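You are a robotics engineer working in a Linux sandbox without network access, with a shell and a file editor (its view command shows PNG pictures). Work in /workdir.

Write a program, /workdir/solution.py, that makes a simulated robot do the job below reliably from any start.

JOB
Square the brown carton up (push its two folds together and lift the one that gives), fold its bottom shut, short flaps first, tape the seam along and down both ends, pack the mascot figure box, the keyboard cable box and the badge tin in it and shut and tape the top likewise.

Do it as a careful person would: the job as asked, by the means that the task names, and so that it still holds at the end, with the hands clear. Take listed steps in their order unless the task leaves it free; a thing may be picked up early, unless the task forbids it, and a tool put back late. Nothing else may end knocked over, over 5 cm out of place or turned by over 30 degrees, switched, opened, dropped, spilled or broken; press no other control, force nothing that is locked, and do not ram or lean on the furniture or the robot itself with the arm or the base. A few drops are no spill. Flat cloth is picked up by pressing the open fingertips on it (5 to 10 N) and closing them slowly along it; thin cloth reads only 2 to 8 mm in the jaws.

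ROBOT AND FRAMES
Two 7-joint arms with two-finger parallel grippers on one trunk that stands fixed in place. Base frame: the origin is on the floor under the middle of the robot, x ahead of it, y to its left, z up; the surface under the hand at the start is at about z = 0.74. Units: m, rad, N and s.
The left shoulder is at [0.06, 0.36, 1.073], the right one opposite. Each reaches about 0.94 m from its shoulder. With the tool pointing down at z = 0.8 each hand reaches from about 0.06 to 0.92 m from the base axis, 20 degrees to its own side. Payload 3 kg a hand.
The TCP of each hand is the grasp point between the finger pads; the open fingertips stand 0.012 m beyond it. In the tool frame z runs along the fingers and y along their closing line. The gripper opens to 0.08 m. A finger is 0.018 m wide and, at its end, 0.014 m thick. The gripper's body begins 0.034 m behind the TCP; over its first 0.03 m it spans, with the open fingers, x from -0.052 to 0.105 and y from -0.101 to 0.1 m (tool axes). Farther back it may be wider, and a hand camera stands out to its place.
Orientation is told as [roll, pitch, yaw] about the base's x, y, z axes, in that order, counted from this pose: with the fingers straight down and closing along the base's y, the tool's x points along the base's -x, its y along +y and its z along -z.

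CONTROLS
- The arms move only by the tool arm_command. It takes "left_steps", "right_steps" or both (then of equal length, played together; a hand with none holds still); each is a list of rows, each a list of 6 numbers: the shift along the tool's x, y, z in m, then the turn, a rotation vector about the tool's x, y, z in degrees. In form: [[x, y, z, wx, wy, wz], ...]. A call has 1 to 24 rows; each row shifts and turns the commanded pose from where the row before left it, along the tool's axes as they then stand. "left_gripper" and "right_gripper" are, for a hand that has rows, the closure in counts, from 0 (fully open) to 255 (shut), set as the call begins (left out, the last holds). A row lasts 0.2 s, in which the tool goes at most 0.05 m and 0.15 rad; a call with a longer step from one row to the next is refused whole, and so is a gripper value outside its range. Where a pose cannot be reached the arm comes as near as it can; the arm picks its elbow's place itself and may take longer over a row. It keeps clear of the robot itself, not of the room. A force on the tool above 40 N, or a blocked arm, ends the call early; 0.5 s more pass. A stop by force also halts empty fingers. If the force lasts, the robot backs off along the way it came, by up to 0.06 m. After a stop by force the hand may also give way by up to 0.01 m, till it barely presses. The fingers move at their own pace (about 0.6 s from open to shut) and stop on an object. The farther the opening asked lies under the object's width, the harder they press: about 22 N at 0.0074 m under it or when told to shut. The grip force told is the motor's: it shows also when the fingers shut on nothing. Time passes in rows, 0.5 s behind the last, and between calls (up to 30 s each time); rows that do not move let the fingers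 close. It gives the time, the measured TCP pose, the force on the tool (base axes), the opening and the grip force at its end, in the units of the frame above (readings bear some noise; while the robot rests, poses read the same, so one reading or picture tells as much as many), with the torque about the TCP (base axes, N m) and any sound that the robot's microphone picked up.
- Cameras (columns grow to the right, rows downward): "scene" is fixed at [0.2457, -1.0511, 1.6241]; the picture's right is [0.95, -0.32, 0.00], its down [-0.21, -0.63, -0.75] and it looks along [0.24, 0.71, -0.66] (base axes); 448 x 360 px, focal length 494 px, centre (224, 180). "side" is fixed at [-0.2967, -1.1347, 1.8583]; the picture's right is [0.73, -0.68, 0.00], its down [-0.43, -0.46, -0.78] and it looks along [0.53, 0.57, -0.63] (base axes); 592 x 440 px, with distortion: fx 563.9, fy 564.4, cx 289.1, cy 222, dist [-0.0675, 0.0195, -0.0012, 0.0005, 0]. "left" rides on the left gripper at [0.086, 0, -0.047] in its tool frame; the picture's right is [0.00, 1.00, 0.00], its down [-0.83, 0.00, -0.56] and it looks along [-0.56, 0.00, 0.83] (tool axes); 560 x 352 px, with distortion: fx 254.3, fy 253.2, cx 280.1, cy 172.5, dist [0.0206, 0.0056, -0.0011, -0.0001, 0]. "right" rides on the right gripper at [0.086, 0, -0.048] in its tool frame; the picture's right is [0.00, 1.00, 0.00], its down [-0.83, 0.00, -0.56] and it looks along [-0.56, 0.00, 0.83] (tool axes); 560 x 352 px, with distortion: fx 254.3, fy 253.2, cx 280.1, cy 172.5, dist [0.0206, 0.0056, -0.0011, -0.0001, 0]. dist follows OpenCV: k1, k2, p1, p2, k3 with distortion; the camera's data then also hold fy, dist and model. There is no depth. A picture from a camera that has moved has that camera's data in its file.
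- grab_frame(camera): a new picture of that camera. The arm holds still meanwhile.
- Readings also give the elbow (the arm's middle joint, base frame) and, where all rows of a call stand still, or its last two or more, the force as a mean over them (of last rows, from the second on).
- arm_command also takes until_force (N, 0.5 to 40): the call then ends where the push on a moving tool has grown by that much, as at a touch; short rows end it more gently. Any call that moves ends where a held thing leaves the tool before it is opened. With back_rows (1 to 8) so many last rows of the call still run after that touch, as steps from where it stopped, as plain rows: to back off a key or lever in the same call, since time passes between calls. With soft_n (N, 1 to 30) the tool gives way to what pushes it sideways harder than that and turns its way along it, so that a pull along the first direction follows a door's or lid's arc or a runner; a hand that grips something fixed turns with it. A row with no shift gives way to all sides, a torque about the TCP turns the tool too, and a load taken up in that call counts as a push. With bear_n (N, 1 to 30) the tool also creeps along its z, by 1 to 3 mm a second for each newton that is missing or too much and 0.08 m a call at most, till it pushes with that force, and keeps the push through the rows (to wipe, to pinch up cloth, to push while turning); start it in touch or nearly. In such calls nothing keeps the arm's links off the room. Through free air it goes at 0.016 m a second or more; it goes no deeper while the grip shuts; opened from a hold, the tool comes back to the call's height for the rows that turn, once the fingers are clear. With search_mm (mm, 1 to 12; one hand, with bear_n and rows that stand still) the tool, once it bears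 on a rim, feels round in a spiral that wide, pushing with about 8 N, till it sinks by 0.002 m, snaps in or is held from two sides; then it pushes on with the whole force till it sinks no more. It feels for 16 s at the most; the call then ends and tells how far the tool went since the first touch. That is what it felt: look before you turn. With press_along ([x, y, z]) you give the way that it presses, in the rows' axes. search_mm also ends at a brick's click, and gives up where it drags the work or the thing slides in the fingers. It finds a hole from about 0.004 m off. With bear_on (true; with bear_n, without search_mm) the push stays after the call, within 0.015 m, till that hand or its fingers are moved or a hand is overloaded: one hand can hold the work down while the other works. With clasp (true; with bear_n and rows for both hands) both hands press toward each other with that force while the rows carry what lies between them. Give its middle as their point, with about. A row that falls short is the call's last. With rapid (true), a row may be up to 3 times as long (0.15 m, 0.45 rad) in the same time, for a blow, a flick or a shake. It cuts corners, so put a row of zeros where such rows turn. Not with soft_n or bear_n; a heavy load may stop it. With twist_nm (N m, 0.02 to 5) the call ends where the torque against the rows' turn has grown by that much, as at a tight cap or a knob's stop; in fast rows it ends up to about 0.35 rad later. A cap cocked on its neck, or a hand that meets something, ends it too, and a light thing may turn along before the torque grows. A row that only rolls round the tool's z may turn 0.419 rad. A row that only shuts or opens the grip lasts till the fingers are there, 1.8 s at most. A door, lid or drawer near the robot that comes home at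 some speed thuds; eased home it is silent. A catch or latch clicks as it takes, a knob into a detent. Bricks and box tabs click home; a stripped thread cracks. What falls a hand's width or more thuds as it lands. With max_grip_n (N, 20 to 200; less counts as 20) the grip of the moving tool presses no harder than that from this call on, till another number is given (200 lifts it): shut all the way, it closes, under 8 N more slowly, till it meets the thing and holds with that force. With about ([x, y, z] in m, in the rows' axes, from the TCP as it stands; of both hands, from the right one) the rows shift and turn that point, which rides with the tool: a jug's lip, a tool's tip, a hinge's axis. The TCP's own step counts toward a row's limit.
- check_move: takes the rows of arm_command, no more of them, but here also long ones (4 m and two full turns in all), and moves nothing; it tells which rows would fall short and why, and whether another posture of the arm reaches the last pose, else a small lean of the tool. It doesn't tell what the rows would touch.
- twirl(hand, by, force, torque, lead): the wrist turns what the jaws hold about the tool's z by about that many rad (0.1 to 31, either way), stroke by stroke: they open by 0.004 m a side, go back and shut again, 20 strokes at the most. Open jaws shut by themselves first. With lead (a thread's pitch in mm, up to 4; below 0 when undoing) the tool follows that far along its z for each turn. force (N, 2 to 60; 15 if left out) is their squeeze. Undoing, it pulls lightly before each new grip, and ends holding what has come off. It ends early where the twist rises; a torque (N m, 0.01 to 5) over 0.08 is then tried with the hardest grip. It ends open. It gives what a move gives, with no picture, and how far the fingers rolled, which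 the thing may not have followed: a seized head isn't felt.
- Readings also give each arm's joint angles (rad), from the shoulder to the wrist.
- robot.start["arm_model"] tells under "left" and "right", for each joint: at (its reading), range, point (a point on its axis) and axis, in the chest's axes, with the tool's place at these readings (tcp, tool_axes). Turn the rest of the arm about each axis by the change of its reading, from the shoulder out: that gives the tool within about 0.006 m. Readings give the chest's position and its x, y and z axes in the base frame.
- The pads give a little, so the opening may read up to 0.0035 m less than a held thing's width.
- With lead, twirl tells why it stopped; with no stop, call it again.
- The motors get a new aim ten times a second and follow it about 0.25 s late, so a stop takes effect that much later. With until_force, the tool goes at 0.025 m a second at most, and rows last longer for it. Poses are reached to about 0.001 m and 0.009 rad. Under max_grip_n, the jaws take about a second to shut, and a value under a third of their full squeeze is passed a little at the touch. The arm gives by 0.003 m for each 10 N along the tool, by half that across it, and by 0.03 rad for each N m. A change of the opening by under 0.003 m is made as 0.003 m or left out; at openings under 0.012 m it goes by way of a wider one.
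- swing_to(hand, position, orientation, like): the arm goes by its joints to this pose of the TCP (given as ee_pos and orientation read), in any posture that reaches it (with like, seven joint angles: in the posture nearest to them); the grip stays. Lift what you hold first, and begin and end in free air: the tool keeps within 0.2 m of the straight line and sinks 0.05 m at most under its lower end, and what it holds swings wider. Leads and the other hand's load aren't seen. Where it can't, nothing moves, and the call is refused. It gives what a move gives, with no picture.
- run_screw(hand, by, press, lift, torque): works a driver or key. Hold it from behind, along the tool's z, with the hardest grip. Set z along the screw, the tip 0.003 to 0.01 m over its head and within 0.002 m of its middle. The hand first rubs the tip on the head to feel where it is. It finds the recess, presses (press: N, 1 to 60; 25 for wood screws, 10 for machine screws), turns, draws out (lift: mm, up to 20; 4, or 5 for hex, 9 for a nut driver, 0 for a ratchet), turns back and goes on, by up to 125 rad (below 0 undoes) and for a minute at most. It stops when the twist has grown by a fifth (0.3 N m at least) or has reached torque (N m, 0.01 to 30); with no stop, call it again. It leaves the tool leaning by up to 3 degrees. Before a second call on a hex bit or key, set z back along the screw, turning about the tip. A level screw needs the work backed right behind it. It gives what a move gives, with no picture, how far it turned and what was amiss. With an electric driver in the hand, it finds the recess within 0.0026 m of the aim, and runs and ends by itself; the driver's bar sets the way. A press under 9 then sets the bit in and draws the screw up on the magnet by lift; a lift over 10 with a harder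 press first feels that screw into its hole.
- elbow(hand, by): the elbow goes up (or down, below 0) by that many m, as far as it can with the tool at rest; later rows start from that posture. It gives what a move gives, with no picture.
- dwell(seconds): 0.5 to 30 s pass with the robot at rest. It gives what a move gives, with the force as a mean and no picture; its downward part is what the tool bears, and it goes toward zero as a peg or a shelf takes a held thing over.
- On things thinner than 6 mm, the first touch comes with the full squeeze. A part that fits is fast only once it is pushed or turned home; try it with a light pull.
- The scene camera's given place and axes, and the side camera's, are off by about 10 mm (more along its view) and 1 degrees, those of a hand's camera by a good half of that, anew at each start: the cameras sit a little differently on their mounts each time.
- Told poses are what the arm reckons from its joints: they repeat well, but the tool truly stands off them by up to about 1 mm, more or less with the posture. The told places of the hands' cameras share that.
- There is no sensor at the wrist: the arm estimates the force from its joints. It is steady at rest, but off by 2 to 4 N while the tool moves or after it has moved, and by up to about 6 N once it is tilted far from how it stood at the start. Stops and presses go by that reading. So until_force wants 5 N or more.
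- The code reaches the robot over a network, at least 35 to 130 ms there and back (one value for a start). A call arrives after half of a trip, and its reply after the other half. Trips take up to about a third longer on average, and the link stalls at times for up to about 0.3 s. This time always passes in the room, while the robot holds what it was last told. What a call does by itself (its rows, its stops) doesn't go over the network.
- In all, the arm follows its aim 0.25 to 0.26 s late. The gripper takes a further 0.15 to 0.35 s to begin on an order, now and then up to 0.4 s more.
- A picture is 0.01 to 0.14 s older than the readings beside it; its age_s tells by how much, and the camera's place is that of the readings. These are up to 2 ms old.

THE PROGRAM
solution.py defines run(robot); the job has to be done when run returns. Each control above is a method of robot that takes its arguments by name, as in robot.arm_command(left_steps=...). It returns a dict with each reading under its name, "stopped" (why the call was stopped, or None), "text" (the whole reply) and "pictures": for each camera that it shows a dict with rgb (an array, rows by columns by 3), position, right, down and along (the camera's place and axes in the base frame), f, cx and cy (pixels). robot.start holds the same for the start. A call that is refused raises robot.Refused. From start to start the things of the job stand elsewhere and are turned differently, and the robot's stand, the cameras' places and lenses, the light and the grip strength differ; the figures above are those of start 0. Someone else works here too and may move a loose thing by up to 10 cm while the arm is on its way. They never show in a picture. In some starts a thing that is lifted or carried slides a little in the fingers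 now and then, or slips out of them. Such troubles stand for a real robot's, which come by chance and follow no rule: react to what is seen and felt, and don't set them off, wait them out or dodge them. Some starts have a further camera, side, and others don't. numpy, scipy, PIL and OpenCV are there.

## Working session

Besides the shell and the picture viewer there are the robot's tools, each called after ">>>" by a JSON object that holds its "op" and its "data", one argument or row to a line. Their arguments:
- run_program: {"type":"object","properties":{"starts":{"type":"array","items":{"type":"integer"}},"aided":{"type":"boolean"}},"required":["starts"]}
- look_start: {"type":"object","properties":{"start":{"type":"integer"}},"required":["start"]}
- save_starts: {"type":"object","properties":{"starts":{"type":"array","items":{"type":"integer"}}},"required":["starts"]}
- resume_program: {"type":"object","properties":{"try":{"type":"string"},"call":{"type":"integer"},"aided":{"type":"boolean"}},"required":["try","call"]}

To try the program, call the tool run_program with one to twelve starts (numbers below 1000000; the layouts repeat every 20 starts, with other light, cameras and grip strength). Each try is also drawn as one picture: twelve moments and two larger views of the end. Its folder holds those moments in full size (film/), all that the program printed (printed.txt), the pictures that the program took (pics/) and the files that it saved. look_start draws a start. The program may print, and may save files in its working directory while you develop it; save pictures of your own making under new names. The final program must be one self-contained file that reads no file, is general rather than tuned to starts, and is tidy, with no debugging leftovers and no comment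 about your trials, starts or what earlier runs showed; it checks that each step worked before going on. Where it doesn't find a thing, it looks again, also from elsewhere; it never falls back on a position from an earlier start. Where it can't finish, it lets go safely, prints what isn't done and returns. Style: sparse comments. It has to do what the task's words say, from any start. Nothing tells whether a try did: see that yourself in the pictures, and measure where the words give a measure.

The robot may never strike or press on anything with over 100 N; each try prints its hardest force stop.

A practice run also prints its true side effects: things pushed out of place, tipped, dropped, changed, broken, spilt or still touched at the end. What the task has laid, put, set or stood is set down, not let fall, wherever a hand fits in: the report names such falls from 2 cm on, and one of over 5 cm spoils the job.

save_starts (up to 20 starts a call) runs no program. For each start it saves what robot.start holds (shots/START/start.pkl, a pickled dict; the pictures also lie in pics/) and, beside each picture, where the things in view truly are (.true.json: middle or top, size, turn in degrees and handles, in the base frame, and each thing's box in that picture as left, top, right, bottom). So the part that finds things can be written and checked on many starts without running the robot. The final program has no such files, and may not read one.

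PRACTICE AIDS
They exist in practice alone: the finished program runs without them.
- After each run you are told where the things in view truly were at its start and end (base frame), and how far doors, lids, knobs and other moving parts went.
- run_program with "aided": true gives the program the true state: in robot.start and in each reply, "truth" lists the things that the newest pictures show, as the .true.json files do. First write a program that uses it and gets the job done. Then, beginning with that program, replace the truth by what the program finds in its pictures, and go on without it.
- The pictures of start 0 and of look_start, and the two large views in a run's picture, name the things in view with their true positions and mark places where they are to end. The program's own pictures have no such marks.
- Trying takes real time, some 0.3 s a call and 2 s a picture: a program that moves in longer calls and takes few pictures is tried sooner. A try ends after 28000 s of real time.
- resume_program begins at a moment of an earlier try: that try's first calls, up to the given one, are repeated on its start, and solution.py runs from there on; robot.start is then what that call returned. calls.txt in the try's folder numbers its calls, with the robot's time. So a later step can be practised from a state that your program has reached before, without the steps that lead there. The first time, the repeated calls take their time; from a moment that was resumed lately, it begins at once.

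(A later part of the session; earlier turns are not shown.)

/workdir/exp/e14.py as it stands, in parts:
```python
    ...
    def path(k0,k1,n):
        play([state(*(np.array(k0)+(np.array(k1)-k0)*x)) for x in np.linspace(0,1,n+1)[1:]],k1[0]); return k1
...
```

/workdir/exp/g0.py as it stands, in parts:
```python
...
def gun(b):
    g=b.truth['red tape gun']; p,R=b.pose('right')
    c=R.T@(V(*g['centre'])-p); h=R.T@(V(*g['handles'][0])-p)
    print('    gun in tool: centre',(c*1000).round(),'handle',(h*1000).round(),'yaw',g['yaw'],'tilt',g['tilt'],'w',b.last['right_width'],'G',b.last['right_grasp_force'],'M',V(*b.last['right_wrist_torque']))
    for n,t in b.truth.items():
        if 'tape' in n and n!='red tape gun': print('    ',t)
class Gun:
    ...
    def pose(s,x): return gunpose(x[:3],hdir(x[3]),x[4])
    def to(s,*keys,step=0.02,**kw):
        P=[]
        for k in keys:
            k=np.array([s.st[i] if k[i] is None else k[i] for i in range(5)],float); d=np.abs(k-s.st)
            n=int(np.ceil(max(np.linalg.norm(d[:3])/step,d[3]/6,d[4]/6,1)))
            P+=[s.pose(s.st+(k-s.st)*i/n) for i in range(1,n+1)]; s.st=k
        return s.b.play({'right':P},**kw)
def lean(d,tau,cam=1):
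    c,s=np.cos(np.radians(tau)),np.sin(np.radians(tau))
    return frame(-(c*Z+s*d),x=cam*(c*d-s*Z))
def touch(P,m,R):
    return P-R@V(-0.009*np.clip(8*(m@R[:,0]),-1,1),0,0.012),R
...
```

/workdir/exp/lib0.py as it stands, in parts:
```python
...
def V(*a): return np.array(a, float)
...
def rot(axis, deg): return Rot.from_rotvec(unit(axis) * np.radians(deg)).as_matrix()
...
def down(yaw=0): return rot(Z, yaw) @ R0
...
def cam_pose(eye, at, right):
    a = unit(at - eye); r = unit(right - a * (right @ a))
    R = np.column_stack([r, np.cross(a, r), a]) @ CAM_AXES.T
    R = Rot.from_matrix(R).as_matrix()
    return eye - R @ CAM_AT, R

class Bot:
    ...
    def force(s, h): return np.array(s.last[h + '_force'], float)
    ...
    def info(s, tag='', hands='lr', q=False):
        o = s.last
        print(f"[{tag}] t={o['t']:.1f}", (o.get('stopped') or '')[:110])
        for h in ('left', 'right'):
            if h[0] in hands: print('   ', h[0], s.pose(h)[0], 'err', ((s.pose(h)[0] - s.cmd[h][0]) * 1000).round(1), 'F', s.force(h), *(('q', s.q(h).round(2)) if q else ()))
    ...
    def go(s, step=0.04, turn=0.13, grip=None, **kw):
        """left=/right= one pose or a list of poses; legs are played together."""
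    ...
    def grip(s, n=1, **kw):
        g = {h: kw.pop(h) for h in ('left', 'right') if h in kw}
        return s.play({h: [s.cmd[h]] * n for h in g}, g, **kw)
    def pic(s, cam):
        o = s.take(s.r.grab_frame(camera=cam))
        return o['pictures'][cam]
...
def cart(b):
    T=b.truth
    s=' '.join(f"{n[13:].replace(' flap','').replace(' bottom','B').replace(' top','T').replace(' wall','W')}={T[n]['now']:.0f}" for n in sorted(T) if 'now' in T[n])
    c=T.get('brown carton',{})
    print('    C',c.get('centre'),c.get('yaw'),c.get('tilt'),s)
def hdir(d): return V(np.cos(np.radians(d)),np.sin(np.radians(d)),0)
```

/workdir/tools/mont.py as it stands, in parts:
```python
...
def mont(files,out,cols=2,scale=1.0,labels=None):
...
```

```bash
cd /workdir; for f in e11 e14 e15 e17 e18 e19 e20 e21; do echo "#### $f"; cat exp/$f.py; done
```

```text
#### e11
TR=[(0,1.5,-5,2.5,9),(0,1.5,-5,5,9),(0,1.5,-5,6.5,9),(0,3,-5,5,9),(3,1.8,-5,2.5,9),(3,1.8,-5,5,9),(3,3.5,-5,4,9),(0,1.5,-5,8,9)]
def trials(b):
    first=True
    t=b.truth['brown carton inside']; a=hdir(t['yaw']); bb=np.cross(Z,a)
    c=V(*t['top'])+0.045*bb; c[2]=0.74
    for tl,zl,tr,zr,pre in TR:
        RL=rot(bb,-tl)@frame(-Z,x=-a); RR=rot(bb,tr)@frame(-Z,x=a); tip=V(-0.009,0,0.012)
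        def st(pre,al=2,up=0):
            d=0.15*(np.cos(np.radians(al))-1)*a+0.15*(np.sin(np.radians(al))-np.sin(np.radians(2)))*Z
            return (c-0.105*a+(zl/1000+up)*Z+pre/1000*a-RL@tip,RL),(c+0.255*a+(zr/1000+up)*Z-pre/1000*a+d-RR@tip,RR)
        l,r=st(-8); l2,r2=st(-8,up=0.1 if first else 0.008)
        b.go(left=[l2,l],right=[r2,r],grip={'left':100,'right':100},step=0.03)
        if first: b.pic('side'); first=False
        def play(S): b.play({'left':[s[0] for s in S],'right':[s[1] for s in S]})
        play([st(-4),st(0),st(pre/2),st(pre)]); z=[round((b.pose(h)[0]+b.pose(h)[1]@tip)[2]*1000-740,1) for h in('left','right')]; f0=round((b.force('right')-b.force('left'))@a/2)
        play([st(pre,x) for x in (4,6,8,11,14)])
        T=b.truth; print((tl,zl,tr,zr,pre),'al',T['brown carton left wall']['now'],'F',f0,round((b.force('right')-b.force('left'))@a/-2),'z',T['brown carton back wall']['centre'][2],*z)
        play([st(pre,x) for x in (9,5,2)]+[st(0),st(-8)])
def run(robot):
    b = Bot(robot); trials(b)
    t=b.truth['brown carton inside']; a=hdir(t['yaw']); bb=np.cross(Z,a)
    c=V(*t['top'])+0.045*bb; c[2]=0.7433
    B0=c+0.105*a
    def state(al,rho,tl,tr,pre,sh):
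        B=B0+sh*a
        L=B+0.21*(-np.cos(np.radians(rho))*a+np.sin(np.radians(rho))*Z)
        R=B+0.15*(np.cos(np.radians(al-rho))*a+np.sin(np.radians(al-rho))*Z)
        RL=rot(bb,-tl)@frame(-Z,x=-a); RR=rot(bb,tr)@frame(-Z,x=a)
        r=0.0033*min(1,al/60)
        return (L+RL@V(0.009,0,-0.010)+(pre-r)*a,RL),(R+RR@V(0.009,0,-0.009)-(pre-r)*a,RR)
    def rep(tag):
        T=b.truth; C=T.get('brown carton'); s=str(T['brown carton left wall']['now'])
        if C:
            f=-np.cos(np.radians(C['tilt']))*a+np.sin(np.radians(C['tilt']))*Z; L=V(*C['centre'])+0.105*f; al=T['brown carton left wall']['now']; sg=np.radians(al-C['tilt'])
            B=L-0.21*f; R=B+0.15*(np.cos(sg)*a+np.sin(sg)*Z)
            s=f"al {al:.0f} rho {C['tilt']} yaw {C['yaw']} dB {((B-B0)@a*1000):.0f},{(B-B0)[2]*1000:.0f} "+' '.join(str((b.pose(h)[1].T@(P-b.pose(h)[0])*1000).round()) for h,P in(('left',L),('right',R)))
        print(tag,s,b.force('left'),b.force('right'),(b.last['stopped'] or '')[:60])
    def path(k0,k1,n):
        S=[state(*(np.array(k0)+(np.array(k1)-k0)*x)) for x in np.linspace(0,1,n+1)[1:]]
        b.play({'left':[s[0] for s in S],'right':[s[1] for s in S]}); rep(k1[0]); return k1
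    l,r=state(2,0,3,-5,-0.010,0)
    b.go(left=l,right=r,step=0.02); b.pic('side')
    k=[2,0,3,-5,.009,0]; l,r=state(*k); b.go(left=l,right=r,step=0.004)
    for k1,n in (([12,0,3,-5,.008,0],5),([40,0,3,0,.002,0],8),([60,12,5,0,.001,0],5),([90,32,12,0,0,0],6),([128,54,27,10,0,0],8),([150,64,40,20,0,0],6),([165,68,50,28,0,0],6)):
        k=path(k,k1,n)
        if k[0]==60: b.pic('side')
    b.pic('side'); b.pic('scene')
    for k1,n in (([150,64,40,20,0,0],5),([120,45,30,8,0,0],6),([102,25,30,8,0,0],6),([95,14,33,8,0,0],5)):
        k=path(k,k1,n)
    b.go(right=(b.cmd['right'][0]+0.03*a,None),step=0.01); rep('right off')
    b.go(left=(b.cmd['left'][0]-0.025*Z-0.012*a,None),step=0.005); rep('down')
    b.go(left=(b.cmd['left'][0]-0.03*a+0.01*Z,None),step=0.005); b.pic('side'); rep('off')
#### e14
def run(robot):
    b = Bot(robot)
    t={'top':[0.367,-0.13,0.818],'yaw':-76}; a=hdir(t['yaw']); bb=np.cross(Z,a)
    c=V(*t['top'])+0.045*bb; c[2]=0.7433
    B0=c+0.105*a
    def folds(al,rho):
        return B0+0.21*(-np.cos(np.radians(rho))*a+np.sin(np.radians(rho))*Z), B0+0.15*(np.cos(np.radians(al-rho))*a+np.sin(np.radians(al-rho))*Z)
    def state(al,rho,tl,tr,pre,sh):
        L,R=folds(al,rho)
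        RL=rot(bb,-tl)@frame(-Z,x=-a); RR=rot(bb,tr)@frame(-Z,x=a)
        r=0.0033*min(1,al/60)
        return (L+RL@V(0.009,0,-0.010)+(pre-r)*a,RL),(R+RR@V(0.009,0,-0.009)-(pre-r)*a,RR)
    def play(S,tag): b.play({'left':[s[0] for s in S],'right':[s[1] for s in S]}); b.info(tag); cart(b)
    def path(k0,k1,n):
        play([state(*(np.array(k0)+(np.array(k1)-k0)*x)) for x in np.linspace(0,1,n+1)[1:]],k1[0]); return k1
    k=[128,54,27,10,0,0]; b.cmd['left'],b.cmd['right']=state(*k); b.pic('side')
    for k1,n in (([133,52,38,25,0,0],4),([135,45.6,50,45,0.003,0],6)):
        k=path(k,k1,n)
    S0=state(*k); M=sum(folds(135,45.6))/2
    def st(kap,h,op=0):
        K=rot(-a,kap); m=V(M[0],M[1],0.74+h)
        return tuple((m+K@(p-M)+s*op*a,K@R) for (p,R),s in zip(S0,(-1,1)))
    play([st(0,h) for h in (.16,.175,.195)]+[st(x,.21) for x in np.linspace(0,45,8)],'45'); b.pic('side')
    play([st(x,.21) for x in np.linspace(45,90,8)[1:]]+[st(90,h) for h in (.18,.15,.135,.13,.126)],'90'); b.pic('side'); b.pic('scene'); b.info(q=True)
    play([st(90,.126,x) for x in (.002,.005,.012,.02,.03,.04,.05,.06,.07,.08,.09)],'open'); b.pic('side')
    play([st(90,h,.095) for h in (.16,.2,.24,.28)],'up'); b.pic('side'); b.pic('scene')
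    b.show('bottom flap')
#### e15
def run(robot):
    b = Bot(robot)
    C=V(0.415,-0.152,0.913); e=hdir(-115); n=np.cross(Z,e)
    R=frame(-Z,y=-e)
    def play(S,tag): b.play({'left':[s[0] for s in S],'right':[s[1] for s in S]}); print(tag,b.force('left'),b.force('right'),(b.last['stopped'] or '')[:60]); cart(b)
    def short(d,h,tau=10):
        out=[]
        for s in (-1,1):
            Rh=rot(n,s*tau)@R
            P=C+s*(0.107-d)*e+h*Z
            out.append((P-Rh@V(0,s*0.04,0.012),Rh))
        return out
    l,r=short(-0.035,0.13)
    b.go(left=[(b.cmd['left'][0]+0.08*Z-0.03*e,None),l],right=[(b.cmd['right'][0]+0.08*Z+0.03*e,None),r],grip={'left':0,'right':0}); b.info('above',q=True)
    l,r=short(-0.03,0.045); b.go(left=l,right=r); b.pic('side')
    play([short(d,.045) for d in np.linspace(-.03,.022,7)],'in'); b.pic('side')
    play([short(.022,h) for h in np.linspace(.04,.002,6)],'flat'); b.pic('side')
    play([short(.022,h) for h in np.linspace(0,-.018,5)],'over'); b.pic('side'); b.pic('left')
    play([short(.022,h) for h in np.linspace(-.01,.06,6)]+[short(0,.12)],'off'); b.pic('side'); b.pic('left'); b.pic('scene')
#### e17
def run(robot):
    b = Bot(robot)
    C=V(0.417,-0.149,0.913); e=hdir(-114); n=np.cross(Z,e)
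    def flap(s,g,r,R,along=0,gap=0):
        g=np.radians(g); u=np.cos(g)*Z-s*np.sin(g)*n; m=np.sin(g)*Z+s*np.cos(g)*n
        return touch(C+s*0.0767*n+0.004*Z+along*e+r*u+(0.002+gap)*m,m,R)
    def pinch(g,back=0):
        K=rot(e,-g); H=C-0.0767*n+0.004*Z
        return H+K@(0.062*Z-(0.093+back)*e),K@lean(-e,72)
    R0_=lean(-n,0); RH=lean(n,0); RF=lean(n,40)
    hold=lambda h:touch(C+0.03*n+0.003*e+h*Z,Z,RH)
    p=b.cmd['right'][0]+0.02*Z
    b.go(right=[(p,rot(Z,90)@R0_),(hold(.14)[0]+.05*e,rot(Z,179)@R0_),hold(.13),hold(.05)],left=[(pinch(0,.05)[0]+.09*Z,lean(-e,20)),pinch(0,.06),pinch(0,.04)],grip={'left':130,'right':0}); b.info('q',q=True)
    b.go(right=hold(-0.004),left=pinch(0),step=0.012); say(b,'held')
    b.grip(4,left=255); print(b.last['left_width'],b.last['left_grasp_force'])
    b.play({'left':[pinch(g) for g in range(3,37,3)]}); say(b,'36'); b.pic('scene'); print(b.last['left_width'],b.last['left_wrist_torque'])
    if b.truth['brown carton front bottom flap']['now']<25: return
    b.go(right=[hold(.05),hold(.13)]); say(b,'right up')
    b.play({'left':[pinch(g) for g in range(42,67,6)]}); say(b,'66'); b.info('q',q=True)
    b.play({'left':[pinch(g) for g in range(60,35,-6)]}); b.grip(3,left=130); b.go(left=pinch(36,.05),step=.02); say(b,'free'); b.pic('scene')
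    d=rot(Z,25)@-n; RD=lean(d,45,-1)
    both=lambda x,h:touch(C+.035*e+x*n+(.006+h)*Z,Z,RD)
    r=flap(1,0,.065,RF,0,.025)
    b.go(left=[(pinch(36,.06)[0]+.08*Z,lean(-e,30)),both(-.09,.12),both(-.075,.065)],right=[(r[0]+.09*Z,None),(r[0]+.07*Z,RF),r],grip={'left':0,'right':100}); b.info('q',q=True); b.pic('scene')
    b.play({'left':[both(np.interp(h,[0,.03,.065],[-.04,-.05,-.075]),h) for h in np.linspace(.06,-.004,10)]}); say(b,'near')
    b.play({'right':[flap(1,0,.065,RF,0,x) for x in (.012,.004)]+[flap(1,g,np.interp(g,[0,30,90],[.065,.052,.03]),RF) for g in range(0,91,6)]+[flap(1,90,.028,RF,0,-.002)]}); say(b,'far'); b.pic('scene')
    b.go(left=[both(-.04,.002),both(0,.002)],step=.01); b.go(left=both(0,-.004),step=.002); say(b,'both')
    b.go(right=(b.cmd['right'][0]+.05*n+.08*Z,None)); say(b,'alone'); b.info('q',q=True); b.pic('scene'); b.pic('side')
#### e18
def run(robot):
    b = Bot(robot)
    C=V(0.4165,-0.1495,0.919); psi=250; e=hdir(psi); n=np.cross(Z,e)
    g=b.truth.get('red tape gun',{'yaw':0,'centre':[0.513,-0.494,0.769]}); u=hdir(g['yaw']); v=np.cross(Z,u)
    p=V(*g['centre'])-0.045*u-0.016*v; p[2]=0.767; R=down(g['yaw'])
    b.go(right=[(V(.5,-.36,1.04),down(120)),(V(.48,-.48,1.0),down(30)),(p+0.1*Z,R),(p,R)],grip={'right':90})
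    b.grip(right=255,n=3); b.go(right=(p+0.03*Z,R),step=0.01)
    at=lambda s,h,y=0:C+s*e+h*Z+y*n
    G=Gun(b,at(.16,.04,.09),psi,0)
    b.go(right=[(p+0.25*Z,R),G.pose(G.st)],step=0.03,turn=0.1); b.info('use',q=True); b.pic('side')
    G.to([*at(-.15,.04,.09),None,0],[*at(-.15,0,0),None,-10],[*at(-.135,-.05),None,-20],step=.03); b.info('ready',q=True); b.pic('side'); b.pic('scene')
    G.to([*at(-.1185,-.05),None,None],step=.003); say(b,'wall'); b.pic('right')
    G.to([*at(-.1185,-.002),None,None],step=.008); say(b,'up'); b.pic('right'); gun(b)
    G.to(*[[*at(-.1085-.010*np.cos(x),-.002+.011*np.sin(x)),None,None] for x in (.4,.8,1.2,1.57)],[*at(-.07,.009),None,-10],step=.006); say(b,'top'); b.pic('right'); b.pic('scene'); b.pic('side'); gun(b)
#### e19
def run(robot):
    b = Bot(robot)
    C=V(0.4165,-0.1495,0.919); psi=250; e=hdir(psi); n=np.cross(Z,e)
    at=lambda s,h,y=0:C+s*e+h*Z+y*n
    G=Gun(b,at(-.07,.009),psi,-10); b.cmd['right']=G.pose(G.st)
    G.to([*at(-.07,.007),None,None]); say(b,'press')
    p=b.cmd['left'][0]
    b.go(left=[(p+.015*Z,None),(p+.03*Z-.13*n-.03*e,None)]); say(b,'left off')
    b.go(left=cam_pose(at(-.15,.07,-.17),at(-.09,-.01),e)); b.info('look'); b.pic('left')
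    G.to([*at(.04,.007),None,15],step=.01); say(b,'mid'); b.pic('left'); b.pic('scene'); b.pic('side'); gun(b)
#### e20
def run(robot):
    b = Bot(robot)
    C=V(0.416,-0.1495,0.919); psi=250; e=hdir(psi); n=np.cross(Z,e)
    at=lambda s,h,y=0:C+s*e+h*Z+y*n
    G=Gun(b,at(.04,.007),psi,15); b.cmd['right']=G.pose(G.st)
    G.to([*at(.095,.008),None,50],step=.01); say(b,'edge')
    RD=lean(rot(Z,-15)@-n,45,-1); both=lambda h:touch(at(-.02,h),Z,RD)
    b.go(left=[(b.cmd['left'][0]+.1*Z,None),both(.05),both(.004)]); b.go(left=both(-.006),step=.003); say(b,'hold'); b.pic('scene')
    G.to(*[[*at(.1085+.008*np.sin(x),-.002+.010*np.cos(x)),None,60] for x in (0,.4,.8,1.2,1.57)],step=.006); say(b,'corner'); b.pic('scene')
    G.to([*at(.1165,-.055),None,60],step=.006); say(b,'down'); b.pic('scene'); gun(b)
    G.to([*at(.1175,-.055),None,40]); say(b,'40'); print(b.last['text'][-200:]); b.pic('scene')
    G.to([*at(.122,-.055),None,28]); say(b,'28'); print(b.last['text'][-200:]); b.pic('scene')
    G.to([*at(.15,-.055),None,28],step=.006); say(b,'off'); print(b.last['text'][-200:]); b.pic('scene')
    G.to([*at(.2,-.0,.05),None,28],step=.01); say(b,'away'); b.pic('scene'); gun(b)
#### e21
def run(robot):
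    b = Bot(robot)
    C=V(0.4165,-0.1495,0.919); psi=250; e=hdir(psi); n=np.cross(Z,e)
    at=lambda s,h,y=0:C+s*e+h*Z+y*n
    G=Gun(b,at(-.135,-.05),psi,-20); b.cmd['right']=G.pose(G.st)
    b.go(left=(b.cmd['left'][0]-.006*Z,None),step=.003)
    def rep(t):
        p,R=b.pose('right'); r=p+R@V(-0.1865,-0.033,0); print(t,((r-C)@e*1000).round(1),((r-C)[2]*1000).round(1),'Fe',(b.force('right')@e).round(1),b.force('right')[2],b.force('left'),b.last['text'].split('\n')[-1][:30]*('heard' in b.last['text']))
    G.to([*at(-.13,-.08),None,-20]); rep('free')
    G.to([*at(-.114,-.08),None,None],step=.003); rep('wall')
    G.to([*at(-.114,-.06),None,None],step=.006); rep('a')
    G.to([*at(-.114,-.06),None,-35],[*at(-.114,-.035),None,None],step=.006); rep('b')
    G.to([*at(-.114,-.035),None,-48],[*at(-.114,-.002),None,None],step=.006); rep('c'); cart(b)
    G.to(*[[*at(-.1085-.006*np.cos(x),-.002+.009*np.sin(x)),None,-48+15*x] for x in (.4,.8,1.2,1.57)],[*at(-.07,.007),None,-10],step=.006); rep('top')
    p=b.cmd['left'][0]
    b.go(left=[(p+.02*Z,None),(p+.03*Z-.13*n-.03*e,None)])
    b.go(left=cam_pose(at(-.24,.03,-.15),at(-.11,-.04),e-n)); b.pic('left')
```

```bash
cd /workdir; cat exp/kin.py; cat tools/base.py; cat tools/geo.py; cat tools/ba0.py; cat tools/last.py; cat tools/map.py
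```

```text
def spin(axis, ang):
    return Rot.from_rotvec(np.asarray(ang)[..., None] * axis).as_matrix()
def turn_between(w, u, v):
    return np.arctan2(np.cross(u, v) @ w, (u * v).sum(-1) - (u @ w) * (v @ w))
def two_turns(w1, w2, u, v, sign):
    """Angles about w1 and w2 that take u to v (w2 first)."""
    k, n = w1 @ w2, np.cross(w1, w2)
    a = (k * (u @ w2) - v @ w1) / (k * k - 1); b = (k * (v @ w1) - u @ w2) / (k * k - 1)
    g = ((u * u).sum(-1) - a * a - b * b - 2 * a * b * k) / (n @ n)
    m = a[:, None] * w1 + b[:, None] * w2 + sign * np.sqrt(np.abs(g))[:, None] * n
    return turn_between(w1, m, v), turn_between(w2, u, m), g >= 0
class Arm:
    def __init__(s, start, hand):
        m = start['arm_model'][hand]
        C = np.array(start['chest axes'], float).T; o = np.array(start['chest position'], float)
        s.at = np.array(m['at']); s.lo, s.hi = np.array(m['range']).T
        s.pt = np.array(m['point']) @ C.T + o
        s.ax = np.array([unit(C @ a) for a in np.array(m['axis'])])
        s.tcp = C @ m['tcp'] + o
        s.R = Rot.from_matrix(C @ np.array(m['tool_axes']).T).as_matrix()
    def fk(s, q):
        R, t, pts = np.eye(3), np.zeros(3), []
        for i, d in enumerate(q - s.at):
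            pts.append(R @ s.pt[i] + t)
            R = R @ spin(s.ax[i], d)
            t = pts[-1] - R @ s.pt[i]
        return R @ s.tcp + t, R @ s.R, np.array(pts)
    def margin(s, q): return np.minimum(q - s.lo, s.hi - q)
    def postures(s, p, R, n=230):
        """All joint solutions within the limits, sampled over the last joint."""
        ax, S, E, W, F = s.ax, s.pt[1], s.pt[3], s.pt[5], s.pt[6]
        d7 = np.linspace(s.lo[6], s.hi[6], n) - s.at[6]
        Rt = R @ s.R.T
        G = Rt @ spin(ax[6], -d7)
        Wn = p + Rt @ (F - s.tcp) + G @ (W - F)
        u, v = (x - ax[3] * (x @ ax[3]) for x in (W - E, S - E))
        c = (u @ u + v @ v - ((Wn - S) ** 2).sum(-1)) / (2 * np.linalg.norm(u) * np.linalg.norm(v))
        mid = turn_between(ax[3], u, v)
        d4 = mid + np.sign(-mid) * np.arccos(np.clip(c, -1, 1))
        R4 = spin(ax[3], d4); out = []
        for s1 in (1, -1):
            d5, d6, ok = two_turns(ax[4], ax[5], np.einsum('nji,nj->ni', G, S - Wn), (S - E) @ R4 + E - W, s1)
            M = G @ (R4 @ spin(ax[4], d5) @ spin(ax[5], d6)).transpose(0, 2, 1)
            for s2 in (1, -1):
                d1, d2, ok2 = two_turns(ax[0], ax[1], np.tile(ax[2], (n, 1)), M @ ax[2], s2)
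                N = (spin(ax[0], d1) @ spin(ax[1], d2)).transpose(0, 2, 1) @ M
                d3 = turn_between(ax[2], np.tile(ax[3], (n, 1)), N @ ax[3])
                q = np.column_stack([d1, d2, d3, d4, d5, d6, d7]) + s.at
                mid7 = (s.lo + s.hi) / 2
                q = (q - mid7 + np.pi) % (2 * np.pi) - np.pi + mid7
                out.append(q[ok & ok2 & (np.abs(c) <= 1) & (s.margin(q).min(1) >= 0)])
        return np.vstack(out)
    def route(s, poses, q0=None, jump=0.45):
        """The joint path along the poses that keeps farthest from the limits."""
        Q, back = [], []
        for k, (p, R) in enumerate(poses):
            q = s.postures(p, R)
            if not len(q): return -1 + k / len(poses), None
            m = s.margin(q).min(1)
            if k == 0: score = m if q0 is None else np.where(np.abs(q - q0).max(1) < jump, m, -9)
            else:
                D = np.abs(q[:, None] - Q[-1][None]).max(2)
                c = np.where(D < jump, score[None] - 0.01 * D, -9); back.append(c.argmax(1)); score = np.minimum(c.max(1), m)
            if score.max() < -1: return -1 + k / len(poses), None
            Q.append(q)
        i = score.argmax(); best = score[i]; path = [Q[-1][i]]
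        for q, b in zip(Q[-2::-1], back[::-1]): i = b[i]; path.append(q[i])
        return best, np.array(path[::-1])
import pickle,sys
exec(open('/workdir/exp/lib0.py').read()); exec(open('/workdir/exp/kin.py').read()); exec(open('/workdir/exp/g0.py').read())
ST=pickle.load(open('/workdir/shots/8/start.pkl','rb')); AR=Arm(ST,'right'); AL=Arm(ST,'left')
FL=np.diag([-1.,-1,1])
def gpath(C,t,top,n=3):
    K=[(-.117,-.045,-50),(-.117,0,-45),(-.105,.012,-30),(0,.012,10),(.105,.012,45),(.117,0,52),(.117,-.045,55),(.117,-.045,38)]
    K=np.array(K); out=[]
    for a,b in zip(K,K[1:]):
        for x in np.linspace(0,1,n,endpoint=False):
            s,h,phi=a+(b-a)*x; out.append((V(C[0],C[1],0.74+top+h)+s*t,phi))
    return out
import json, numpy as np, cv2
from PIL import Image, ImageDraw
def load(f):
    c=json.load(open(f.replace('.png','.json'))); c={k:(np.array(v) if isinstance(v,list) else v) for k,v in c.items()}
    c['rgb']=np.array(Image.open(f).convert('RGB')); return c
def proj(c,P):
    P=np.asarray(P,float); d=P-c['position']
    z=d@c['along']; x=d@c['right']/z; y=d@c['down']/z
    if 'dist' in c:
        k1,k2,p1,p2,k3=c['dist']; r2=x*x+y*y; s=1+k1*r2+k2*r2**2+k3*r2**3
        x,y=x*s+2*p1*x*y+p2*(r2+2*x*x), y*s+p1*(r2+2*y*y)+2*p2*x*y
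    return np.stack([c['f']*x+c['cx'],c.get('fy',c['f'])*y+c['cy']],-1)
def ortho(c,o,u,v,ur,vr,res=0.0005,grid=0.01):
    us=np.arange(ur[0],ur[1],res); vs=np.arange(vr[1],vr[0],-res)
    U,Vv=np.meshgrid(us,vs); P=o+U[...,None]*u+Vv[...,None]*v
    m=proj(c,P).astype(np.float32)
    im=Image.fromarray(cv2.remap(c['rgb'],m[...,0],m[...,1],cv2.INTER_CUBIC)); d=ImageDraw.Draw(im,'RGBA')
    if grid:
        for k in range(int(np.ceil(ur[0]/grid)),int(ur[1]/grid)+1):
            x=(k*grid-ur[0])/res; d.line([x,0,x,im.height],fill=(0,255,255,130 if k%5==0 else 45)); 
            if k%2==0: d.text((x+1,0),str(round(k*grid*1000)),fill=(0,0,255))
        for k in range(int(np.ceil(vr[0]/grid)),int(vr[1]/grid)+1):
            y=(vr[1]-k*grid)/res; d.line([0,y,im.width,y],fill=(0,255,255,130 if k%5==0 else 45)); 
            if k%2==0: d.text((0,y),str(round(k*grid*1000)),fill=(0,0,255))
    return im
import sys,glob; sys.path.insert(0,'tools')
from geo import *
from scipy.spatial.transform import Rotation as Rot
from scipy.optimize import least_squares
np.set_printoptions(precision=4,suppress=True,linewidth=160)
def K(c): return np.array([[c['f'],0,c['cx']],[0,c['fy'],c['cy']],[0,0,1]])
def axes(c): return Rot.from_matrix(np.column_stack([c['right'],c['down'],c['along']])).as_matrix()
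def calib(cs,verbose=True):
    sift=cv2.SIFT_create(contrastThreshold=0.015); F=[]
    for c in cs:
        g=cv2.cvtColor(c['rgb'],cv2.COLOR_RGB2GRAY); m=np.full(g.shape,255,np.uint8); m[260:,:215]=0; m[260:,375:]=0
        k,d=sift.detectAndCompute(g,m); p=np.array([q.pt for q in k])
        n=cv2.undistortPoints(p[:,None]+0.25,K(c),c['dist'])[:,0]; F.append((np.c_[n,np.ones(len(n))],d))
    M=[]
    for i in range(len(cs)):
        for j in range(i):
            mm=[a for a,b in cv2.BFMatcher().knnMatch(F[i][1],F[j][1],k=2) if a.distance<.75*b.distance]
            for a in mm: M.append((i,j,F[i][0][a.queryIdx],F[j][0][a.trainIdx]))
    I=np.array([m[0] for m in M]);J=np.array([m[1] for m in M]);A=np.array([m[2] for m in M]);B=np.array([m[3] for m in M])
    Rs=np.array([axes(c) for c in cs]);Ps=np.array([c['position'] for c in cs])
    def res(x):
        R=Rs@Rot.from_rotvec(x[:3]).as_matrix(); P=Ps+Rs@x[3:6]
        a=np.einsum('nij,nj->ni',R[I],A);b=np.einsum('nij,nj->ni',R[J],B);t=P[I]-P[J]
        t=t/np.linalg.norm(t,axis=1)[:,None]
        na=np.cross(t,a);nb=np.cross(t,b)
        return 254*np.sum(na*b,1)/np.sqrt(np.sum(na*na,1)+np.sum(nb*nb,1))
    x=np.zeros(6)
    for s in (3,1,.5):
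        x=least_squares(lambda x:np.r_[res(x),x[:3]/.02,x[3:]/.01],x,loss='cauchy',f_scale=s,x_scale=.01).x
    r=res(x); ok=abs(r)<1.5
    if verbose: print(len(r),ok.sum(),r[ok].std(),np.degrees(x[:3]),x[3:]*1000,[(i,j,int((ok&(I==i)&(J==j)).sum())) for i in range(len(cs)) for j in range(i) if (ok&(I==i)&(J==j)).sum()>5])
    return x
def fix(c,x):
    c=dict(c);R=axes(c);c['position']=c['position']+R@x[3:6];R=R@Rot.from_rotvec(x[:3]).as_matrix()
    c['right'],c['down'],c['along']=R.T;return c
if __name__=='__main__':
    from mont import mont
    d='runs/002_start0/pics/'
    cs={k:load(d+f'{k:03d}_right.png') for k in (0,3,5,8,10,12,15,17,20)}
    x=calib(list(cs.values())); np.save('v/x0.npy',x)
    cs={k:fix(c,x) for k,c in cs.items()}
    a=np.radians(10); u=np.array([np.cos(a),np.sin(a),0]); v=np.array([-np.sin(a),np.cos(a),0])
    ims=[ortho(cs[10],np.array([.535,-.525,.795]),u,v,(-.17,.17),(-.08,.08),0.0004),
    ortho(cs[15],np.array([.535,-.525,.784]),u,v,(-.17,.17),(-.08,.08),0.0004)]
    for k in (10,12,17,20): ims.append(ortho(cs[k],np.array([.535,-.525,.795]),u,v,(.04,.176),(-.07,-0.006),0.00016))
    mont(ims,'v/a.png',2)
import sys,glob,os; sys.path.insert(0,'tools')
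from mont import mont
from PIL import Image
# last.py n cols scale [filter] [run]
n,cols,sc=int(sys.argv[1]),int(sys.argv[2]),float(sys.argv[3]); flt=sys.argv[4] if len(sys.argv)>4 else ''
run=sorted(glob.glob('runs/'+(sys.argv[5] if len(sys.argv)>5 else '')+'*'))[-1]
fs=sorted(f for f in glob.glob(run+'/pics/*.png') if flt in os.path.basename(f))[-n:]
ims=[Image.open(f).convert('RGB').rotate(180) if ('left' in f or 'right' in f) else Image.open(f).convert('RGB') for f in fs]
mont(ims,'v/a.png',cols,sc,[f.split('/')[-1] for f in fs])
import json,glob,numpy as np
from PIL import Image,ImageDraw
def things(s):
    T={}
    for f in glob.glob(f'shots/{s}/pics/*.true.json'):
        d=json.load(open(f))
        for t in (d if isinstance(d,list) else d['things']): T[t['name']]=t
    return T
if __name__=='__main__':
  S=230;W=int(1.4*S);H=int(1.0*S)
  M=Image.new('RGB',(W*4,H*5),'white')
  for s in range(20):
    im=Image.new('RGB',(W,H),'white');d=ImageDraw.Draw(im)
    px=lambda p:((0.6-p[1])*S,(1.05-p[0])*S)
    for x in np.arange(0.1,1.05,0.1): d.line([px((x,0.6)),px((x,-0.8))],fill=(225,225,225)); d.text(px((x,0.6)),f'{x:.1f}',fill='gray')
    for y in np.arange(-0.8,0.61,0.2): d.line([px((0,y)),px((1.05,y))],fill=(225,225,225) if abs(y)>.01 else 'gray')
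    T=things(s)
    for n,t in T.items():
        if n.startswith('brown carton') and 'inside' not in n: continue
        if 'inside' in n:
            a=np.radians(t['yaw']);A=np.array([np.cos(a),np.sin(a)]);B=np.array([-A[1],A[0]]);c=np.array(t['top'][:2])+.045*B
            P=[c+u*A+v*B for u,v in((-.105,-.125),(.255,-.125),(.255,.125),(-.105,.125))];col='brown'
        else:
            c=np.array(t.get('centre',t.get('top'))[:2]);sz=t.get('size',[.02,.02]);a=np.radians(t.get('yaw',0));A=np.array([np.cos(a),np.sin(a)]);B=np.array([-A[1],A[0]])
            P=[c+u*sz[0]/2*A+v*sz[1]/2*B for u,v in((-1,-1),(1,-1),(1,1),(-1,1))]
            col='red' if 'gun' in n else 'blue' if 'leaflet' in n else 'green' if any(k in n for k in('prize','mascot','cable box','tin')) else 'gray'
        d.polygon([px(p) for p in P],outline=col)
    d.text((W-20,2),str(s),fill='black');d.rectangle([0,0,W-1,H-1],outline='black')
    M.paste(im,((s%4)*W,(s//4)*H))
  M.save('v/a.png')
```

View /workdir/v/map.png

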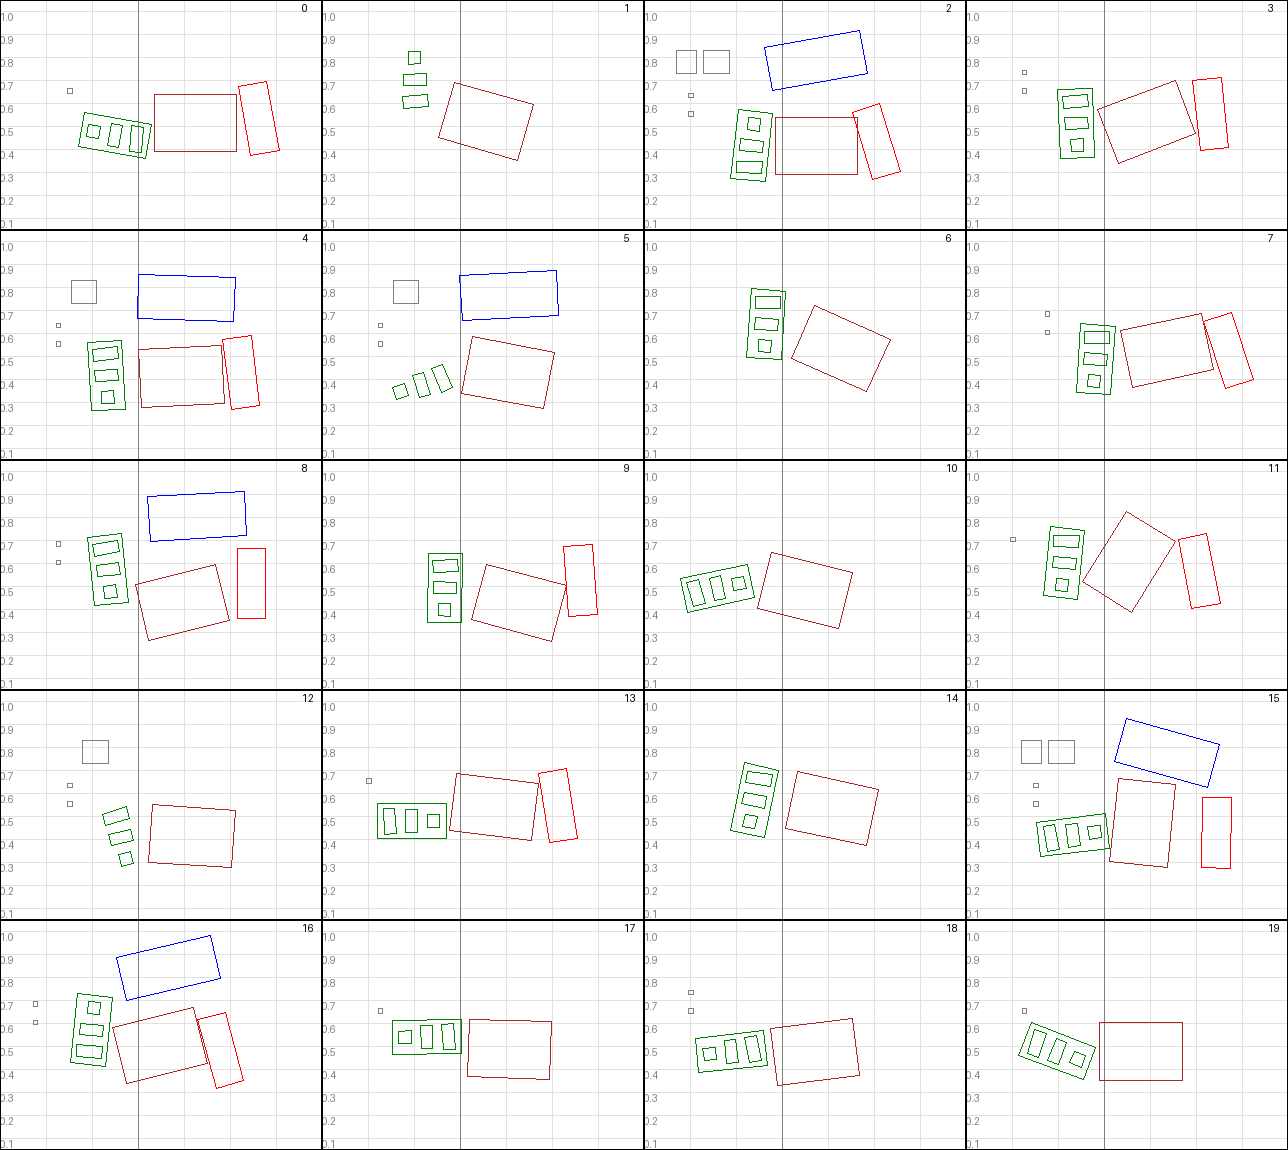

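```bash
cd /workdir; cat tools/mont.py; ls runs | tail -12; ls shots/8/pics; python3 -c "
import sys; sys.path.insert(0,'tools')
from mont import mont
from PIL import Image
import glob
fs=sorted(glob.glob('shots/8/pics/*.png'))
mont([Image.open(f).convert('RGB') for f in fs],'v/a.png',2,1.2,fs)
"; cat runs/030*/calls.txt | tail -50 | cut -c1-150
```

```text
import sys
from PIL import Image, ImageDraw
def mont(files,out,cols=2,scale=1.0,labels=None):
    ims=[Image.open(f).convert('RGB') if isinstance(f,str) else f for f in files]
    ims=[i.resize((int(i.width*scale),int(i.height*scale)),Image.LANCZOS) for i in ims]
    w=max(i.width for i in ims);h=max(i.height for i in ims)
    rows=(len(ims)+cols-1)//cols
    M=Image.new('RGB',(w*cols,h*rows))
    for k,i in enumerate(ims):
        if labels:
            d=ImageDraw.Draw(i); d.rectangle([0,0,7*len(labels[k])+4,12],fill=(0,0,0)); d.text((2,0),labels[k],fill=(255,255,0))
        M.paste(i,((k%cols)*w,(k//cols)*h))
    M.save(out)
if __name__=='__main__':
    out=sys.argv[1];cols=int(sys.argv[2]);sc=float(sys.argv[3]);fs=sys.argv[4:]
    mont(fs,out,cols,sc,['/'.join(f.split('/')[-3:]) for f in fs])
020_start8
021_start8
022_start8
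023_start8
024_start8
025_start8
026_start8
027_start8
028_start8
029_start8
030_start8
031_start8
000_left.json
000_left.png
000_left.true.json
000_right.json
000_right.png
000_right.true.json
000_scene.json
000_scene.png
000_scene.true.json
000_side.json
000_side.png
000_side.true.json
83 122.0 s arm_command
84 126.5 s arm_command
85 126.6 s grab_frame
86 128.3 s arm_command
87 129.8 s arm_command
88 131.0 s arm_command
89 131.1 s grab_frame
90 131.3 s grab_frame
91 136.8 s arm_command
92 138.4 s arm_command
93 140.1 s arm_command
94 141.5 s arm_command
95 147.1 s arm_command
96 148.0 s arm_command
97 148.1 s grab_frame
98 152.2 s arm_command
99 152.3 s grab_frame
100 152.5 s grab_frame
101 154.3 s arm_command
102 154.4 s grab_frame
103 156.5 s arm_command
104 156.6 s grab_frame
105 159.5 s arm_command
106 159.6 s grab_frame
107 159.8 s grab_frame
108 159.9 s grab_frame
109 160.8 s arm_command
110 162.4 s arm_command
111 164.9 s arm_command
112 165.0 s grab_frame
113 168.1 s arm_command
114 168.2 s grab_frame
115 168.4 s grab_frame
116 168.6 s grab_frame
117 170.4 s arm_command
118 173.7 s arm_command
119 175.1 s arm_command
120 175.2 s grab_frame
121 177.3 s arm_command
122 177.4 s grab_frame
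123 179.9 s arm_command
124 180.1 s grab_frame
125 181.5 s arm_command
126 181.6 s grab_frame
127 182.7 s arm_command
128 182.8 s grab_frame
129 184.5 s arm_command
130 184.6 s grab_frame
131 187.1 s arm_command
132 187.2 s grab_frame
```

View /workdir/v/a.png

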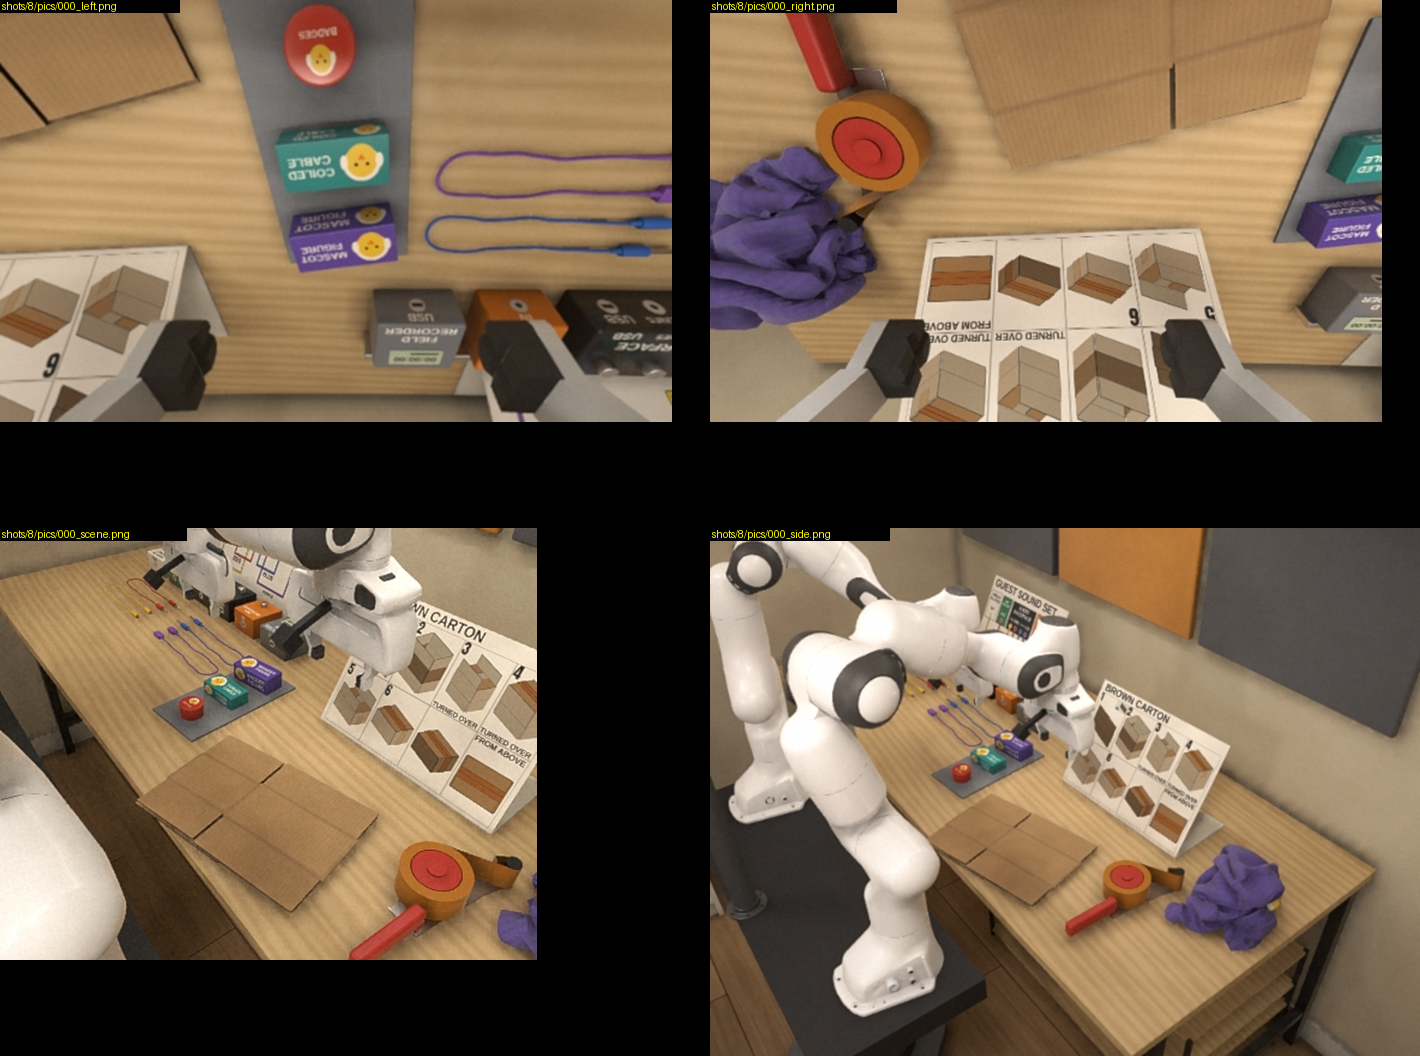

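```bash
cd /workdir; cat > exp/e22.py <<'E'
def run(robot):
    b = Bot(robot)
    C=V(0.4165,-0.1495,0.919); psi=250; e=hdir(psi); n=np.cross(Z,e)
    at=lambda s,h,y=0:C+s*e+h*Z+y*n
    G=Gun(b,at(-.135,-.05),psi,-20); b.cmd['right']=G.pose(G.st)
    b.go(left=(b.cmd['left'][0]-.004*Z,None),step=.003)
    def rep(t):
        p,R=b.pose('right'); r=p+R@V(-0.1865,-0.033,0); print(t,((r-C)@e*1000).round(1),((r-C)[2]*1000).round(1),'Fe',(b.force('right')@e).round(1),b.force('right')[2],b.force('left'),b.last['text'].split('\n')[-1][:30]*('heard' in b.last['text']))
    G.to([*at(-.13,-.055),None,-50]); rep('free')
    G.to([*at(-.114,-.055),None,None],step=.004); rep('wall')
    G.to([*at(-.114,-.002),None,None],step=.008); rep('c')
    G.to(*[[*at(-.1085-.006*np.cos(x),-.002+.009*np.sin(x)),None,-50+15*x] for x in (.4,.8,1.2,1.57)],[*at(-.07,.007),None,-10],step=.008); rep('top'); cart(b)
    p=b.cmd['left'][0]
    b.go(left=[(p+.02*Z,None),(p+.04*Z-.13*n-.03*e,None)])
    G.to([*at(.04,.007),None,20],[*at(.095,.007),None,50],step=.012); rep('edge'); cart(b)
    RD=lean(rot(Z,-15)@-n,45,-1); both=lambda h:touch(at(-.02,h),Z,RD)
    b.go(left=[(b.cmd['left'][0]+.03*Z,RD),both(.05),both(.004)]); b.go(left=both(-.007),step=.003); rep('hold')
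    G.to(*[[*at(.1085+.005*np.sin(x),-.002+.009*np.cos(x)),None,60] for x in (0,.4,.8,1.2,1.57)],step=.006); rep('corner')
    G.to([*at(.1135,-.078),None,60],step=.008); rep('down'); b.pic('scene')
    G.to([*at(.1145,-.078),None,48]); rep('48')
    G.to([*at(.1165,-.078),None,38]); rep('38')
    G.to([*at(.15,-.078),None,38],step=.008); rep('off'); cart(b)
    G.to([*at(.2,.03,.05),None,15],step=.02); b.pic('scene'); gun(b)
    p=b.cmd['left'][0]
    b.go(left=[(p+.02*Z,None),(p+.04*Z-.13*n-.03*e,None),cam_pose(at(-.24,.03,-.15),at(-.11,-.04),e-n)]); b.pic('left'); cart(b)
    u=hdir(0); v=np.cross(Z,u); p=V(0.513,-0.494,0.767)-0.045*u-0.016*v; R=down(0)
    b.go(right=[(p+.25*Z,R),(p+.02*Z,R)],step=.03,turn=.1); b.go(right=(p,R),step=.005); b.grip(right=90,n=3); b.go(right=(p+.2*Z,R)); gun(b); b.pic('scene'); b.pic('side'); cart(b); b.info(q=True)
E
./mk.sh exp/lib0.py exp/g0.py exp/e22.py; cat mk.sh
```

```text
#!/bin/bash
cat "$@" > /workdir/solution.py && python3 -m py_compile /workdir/solution.py
```

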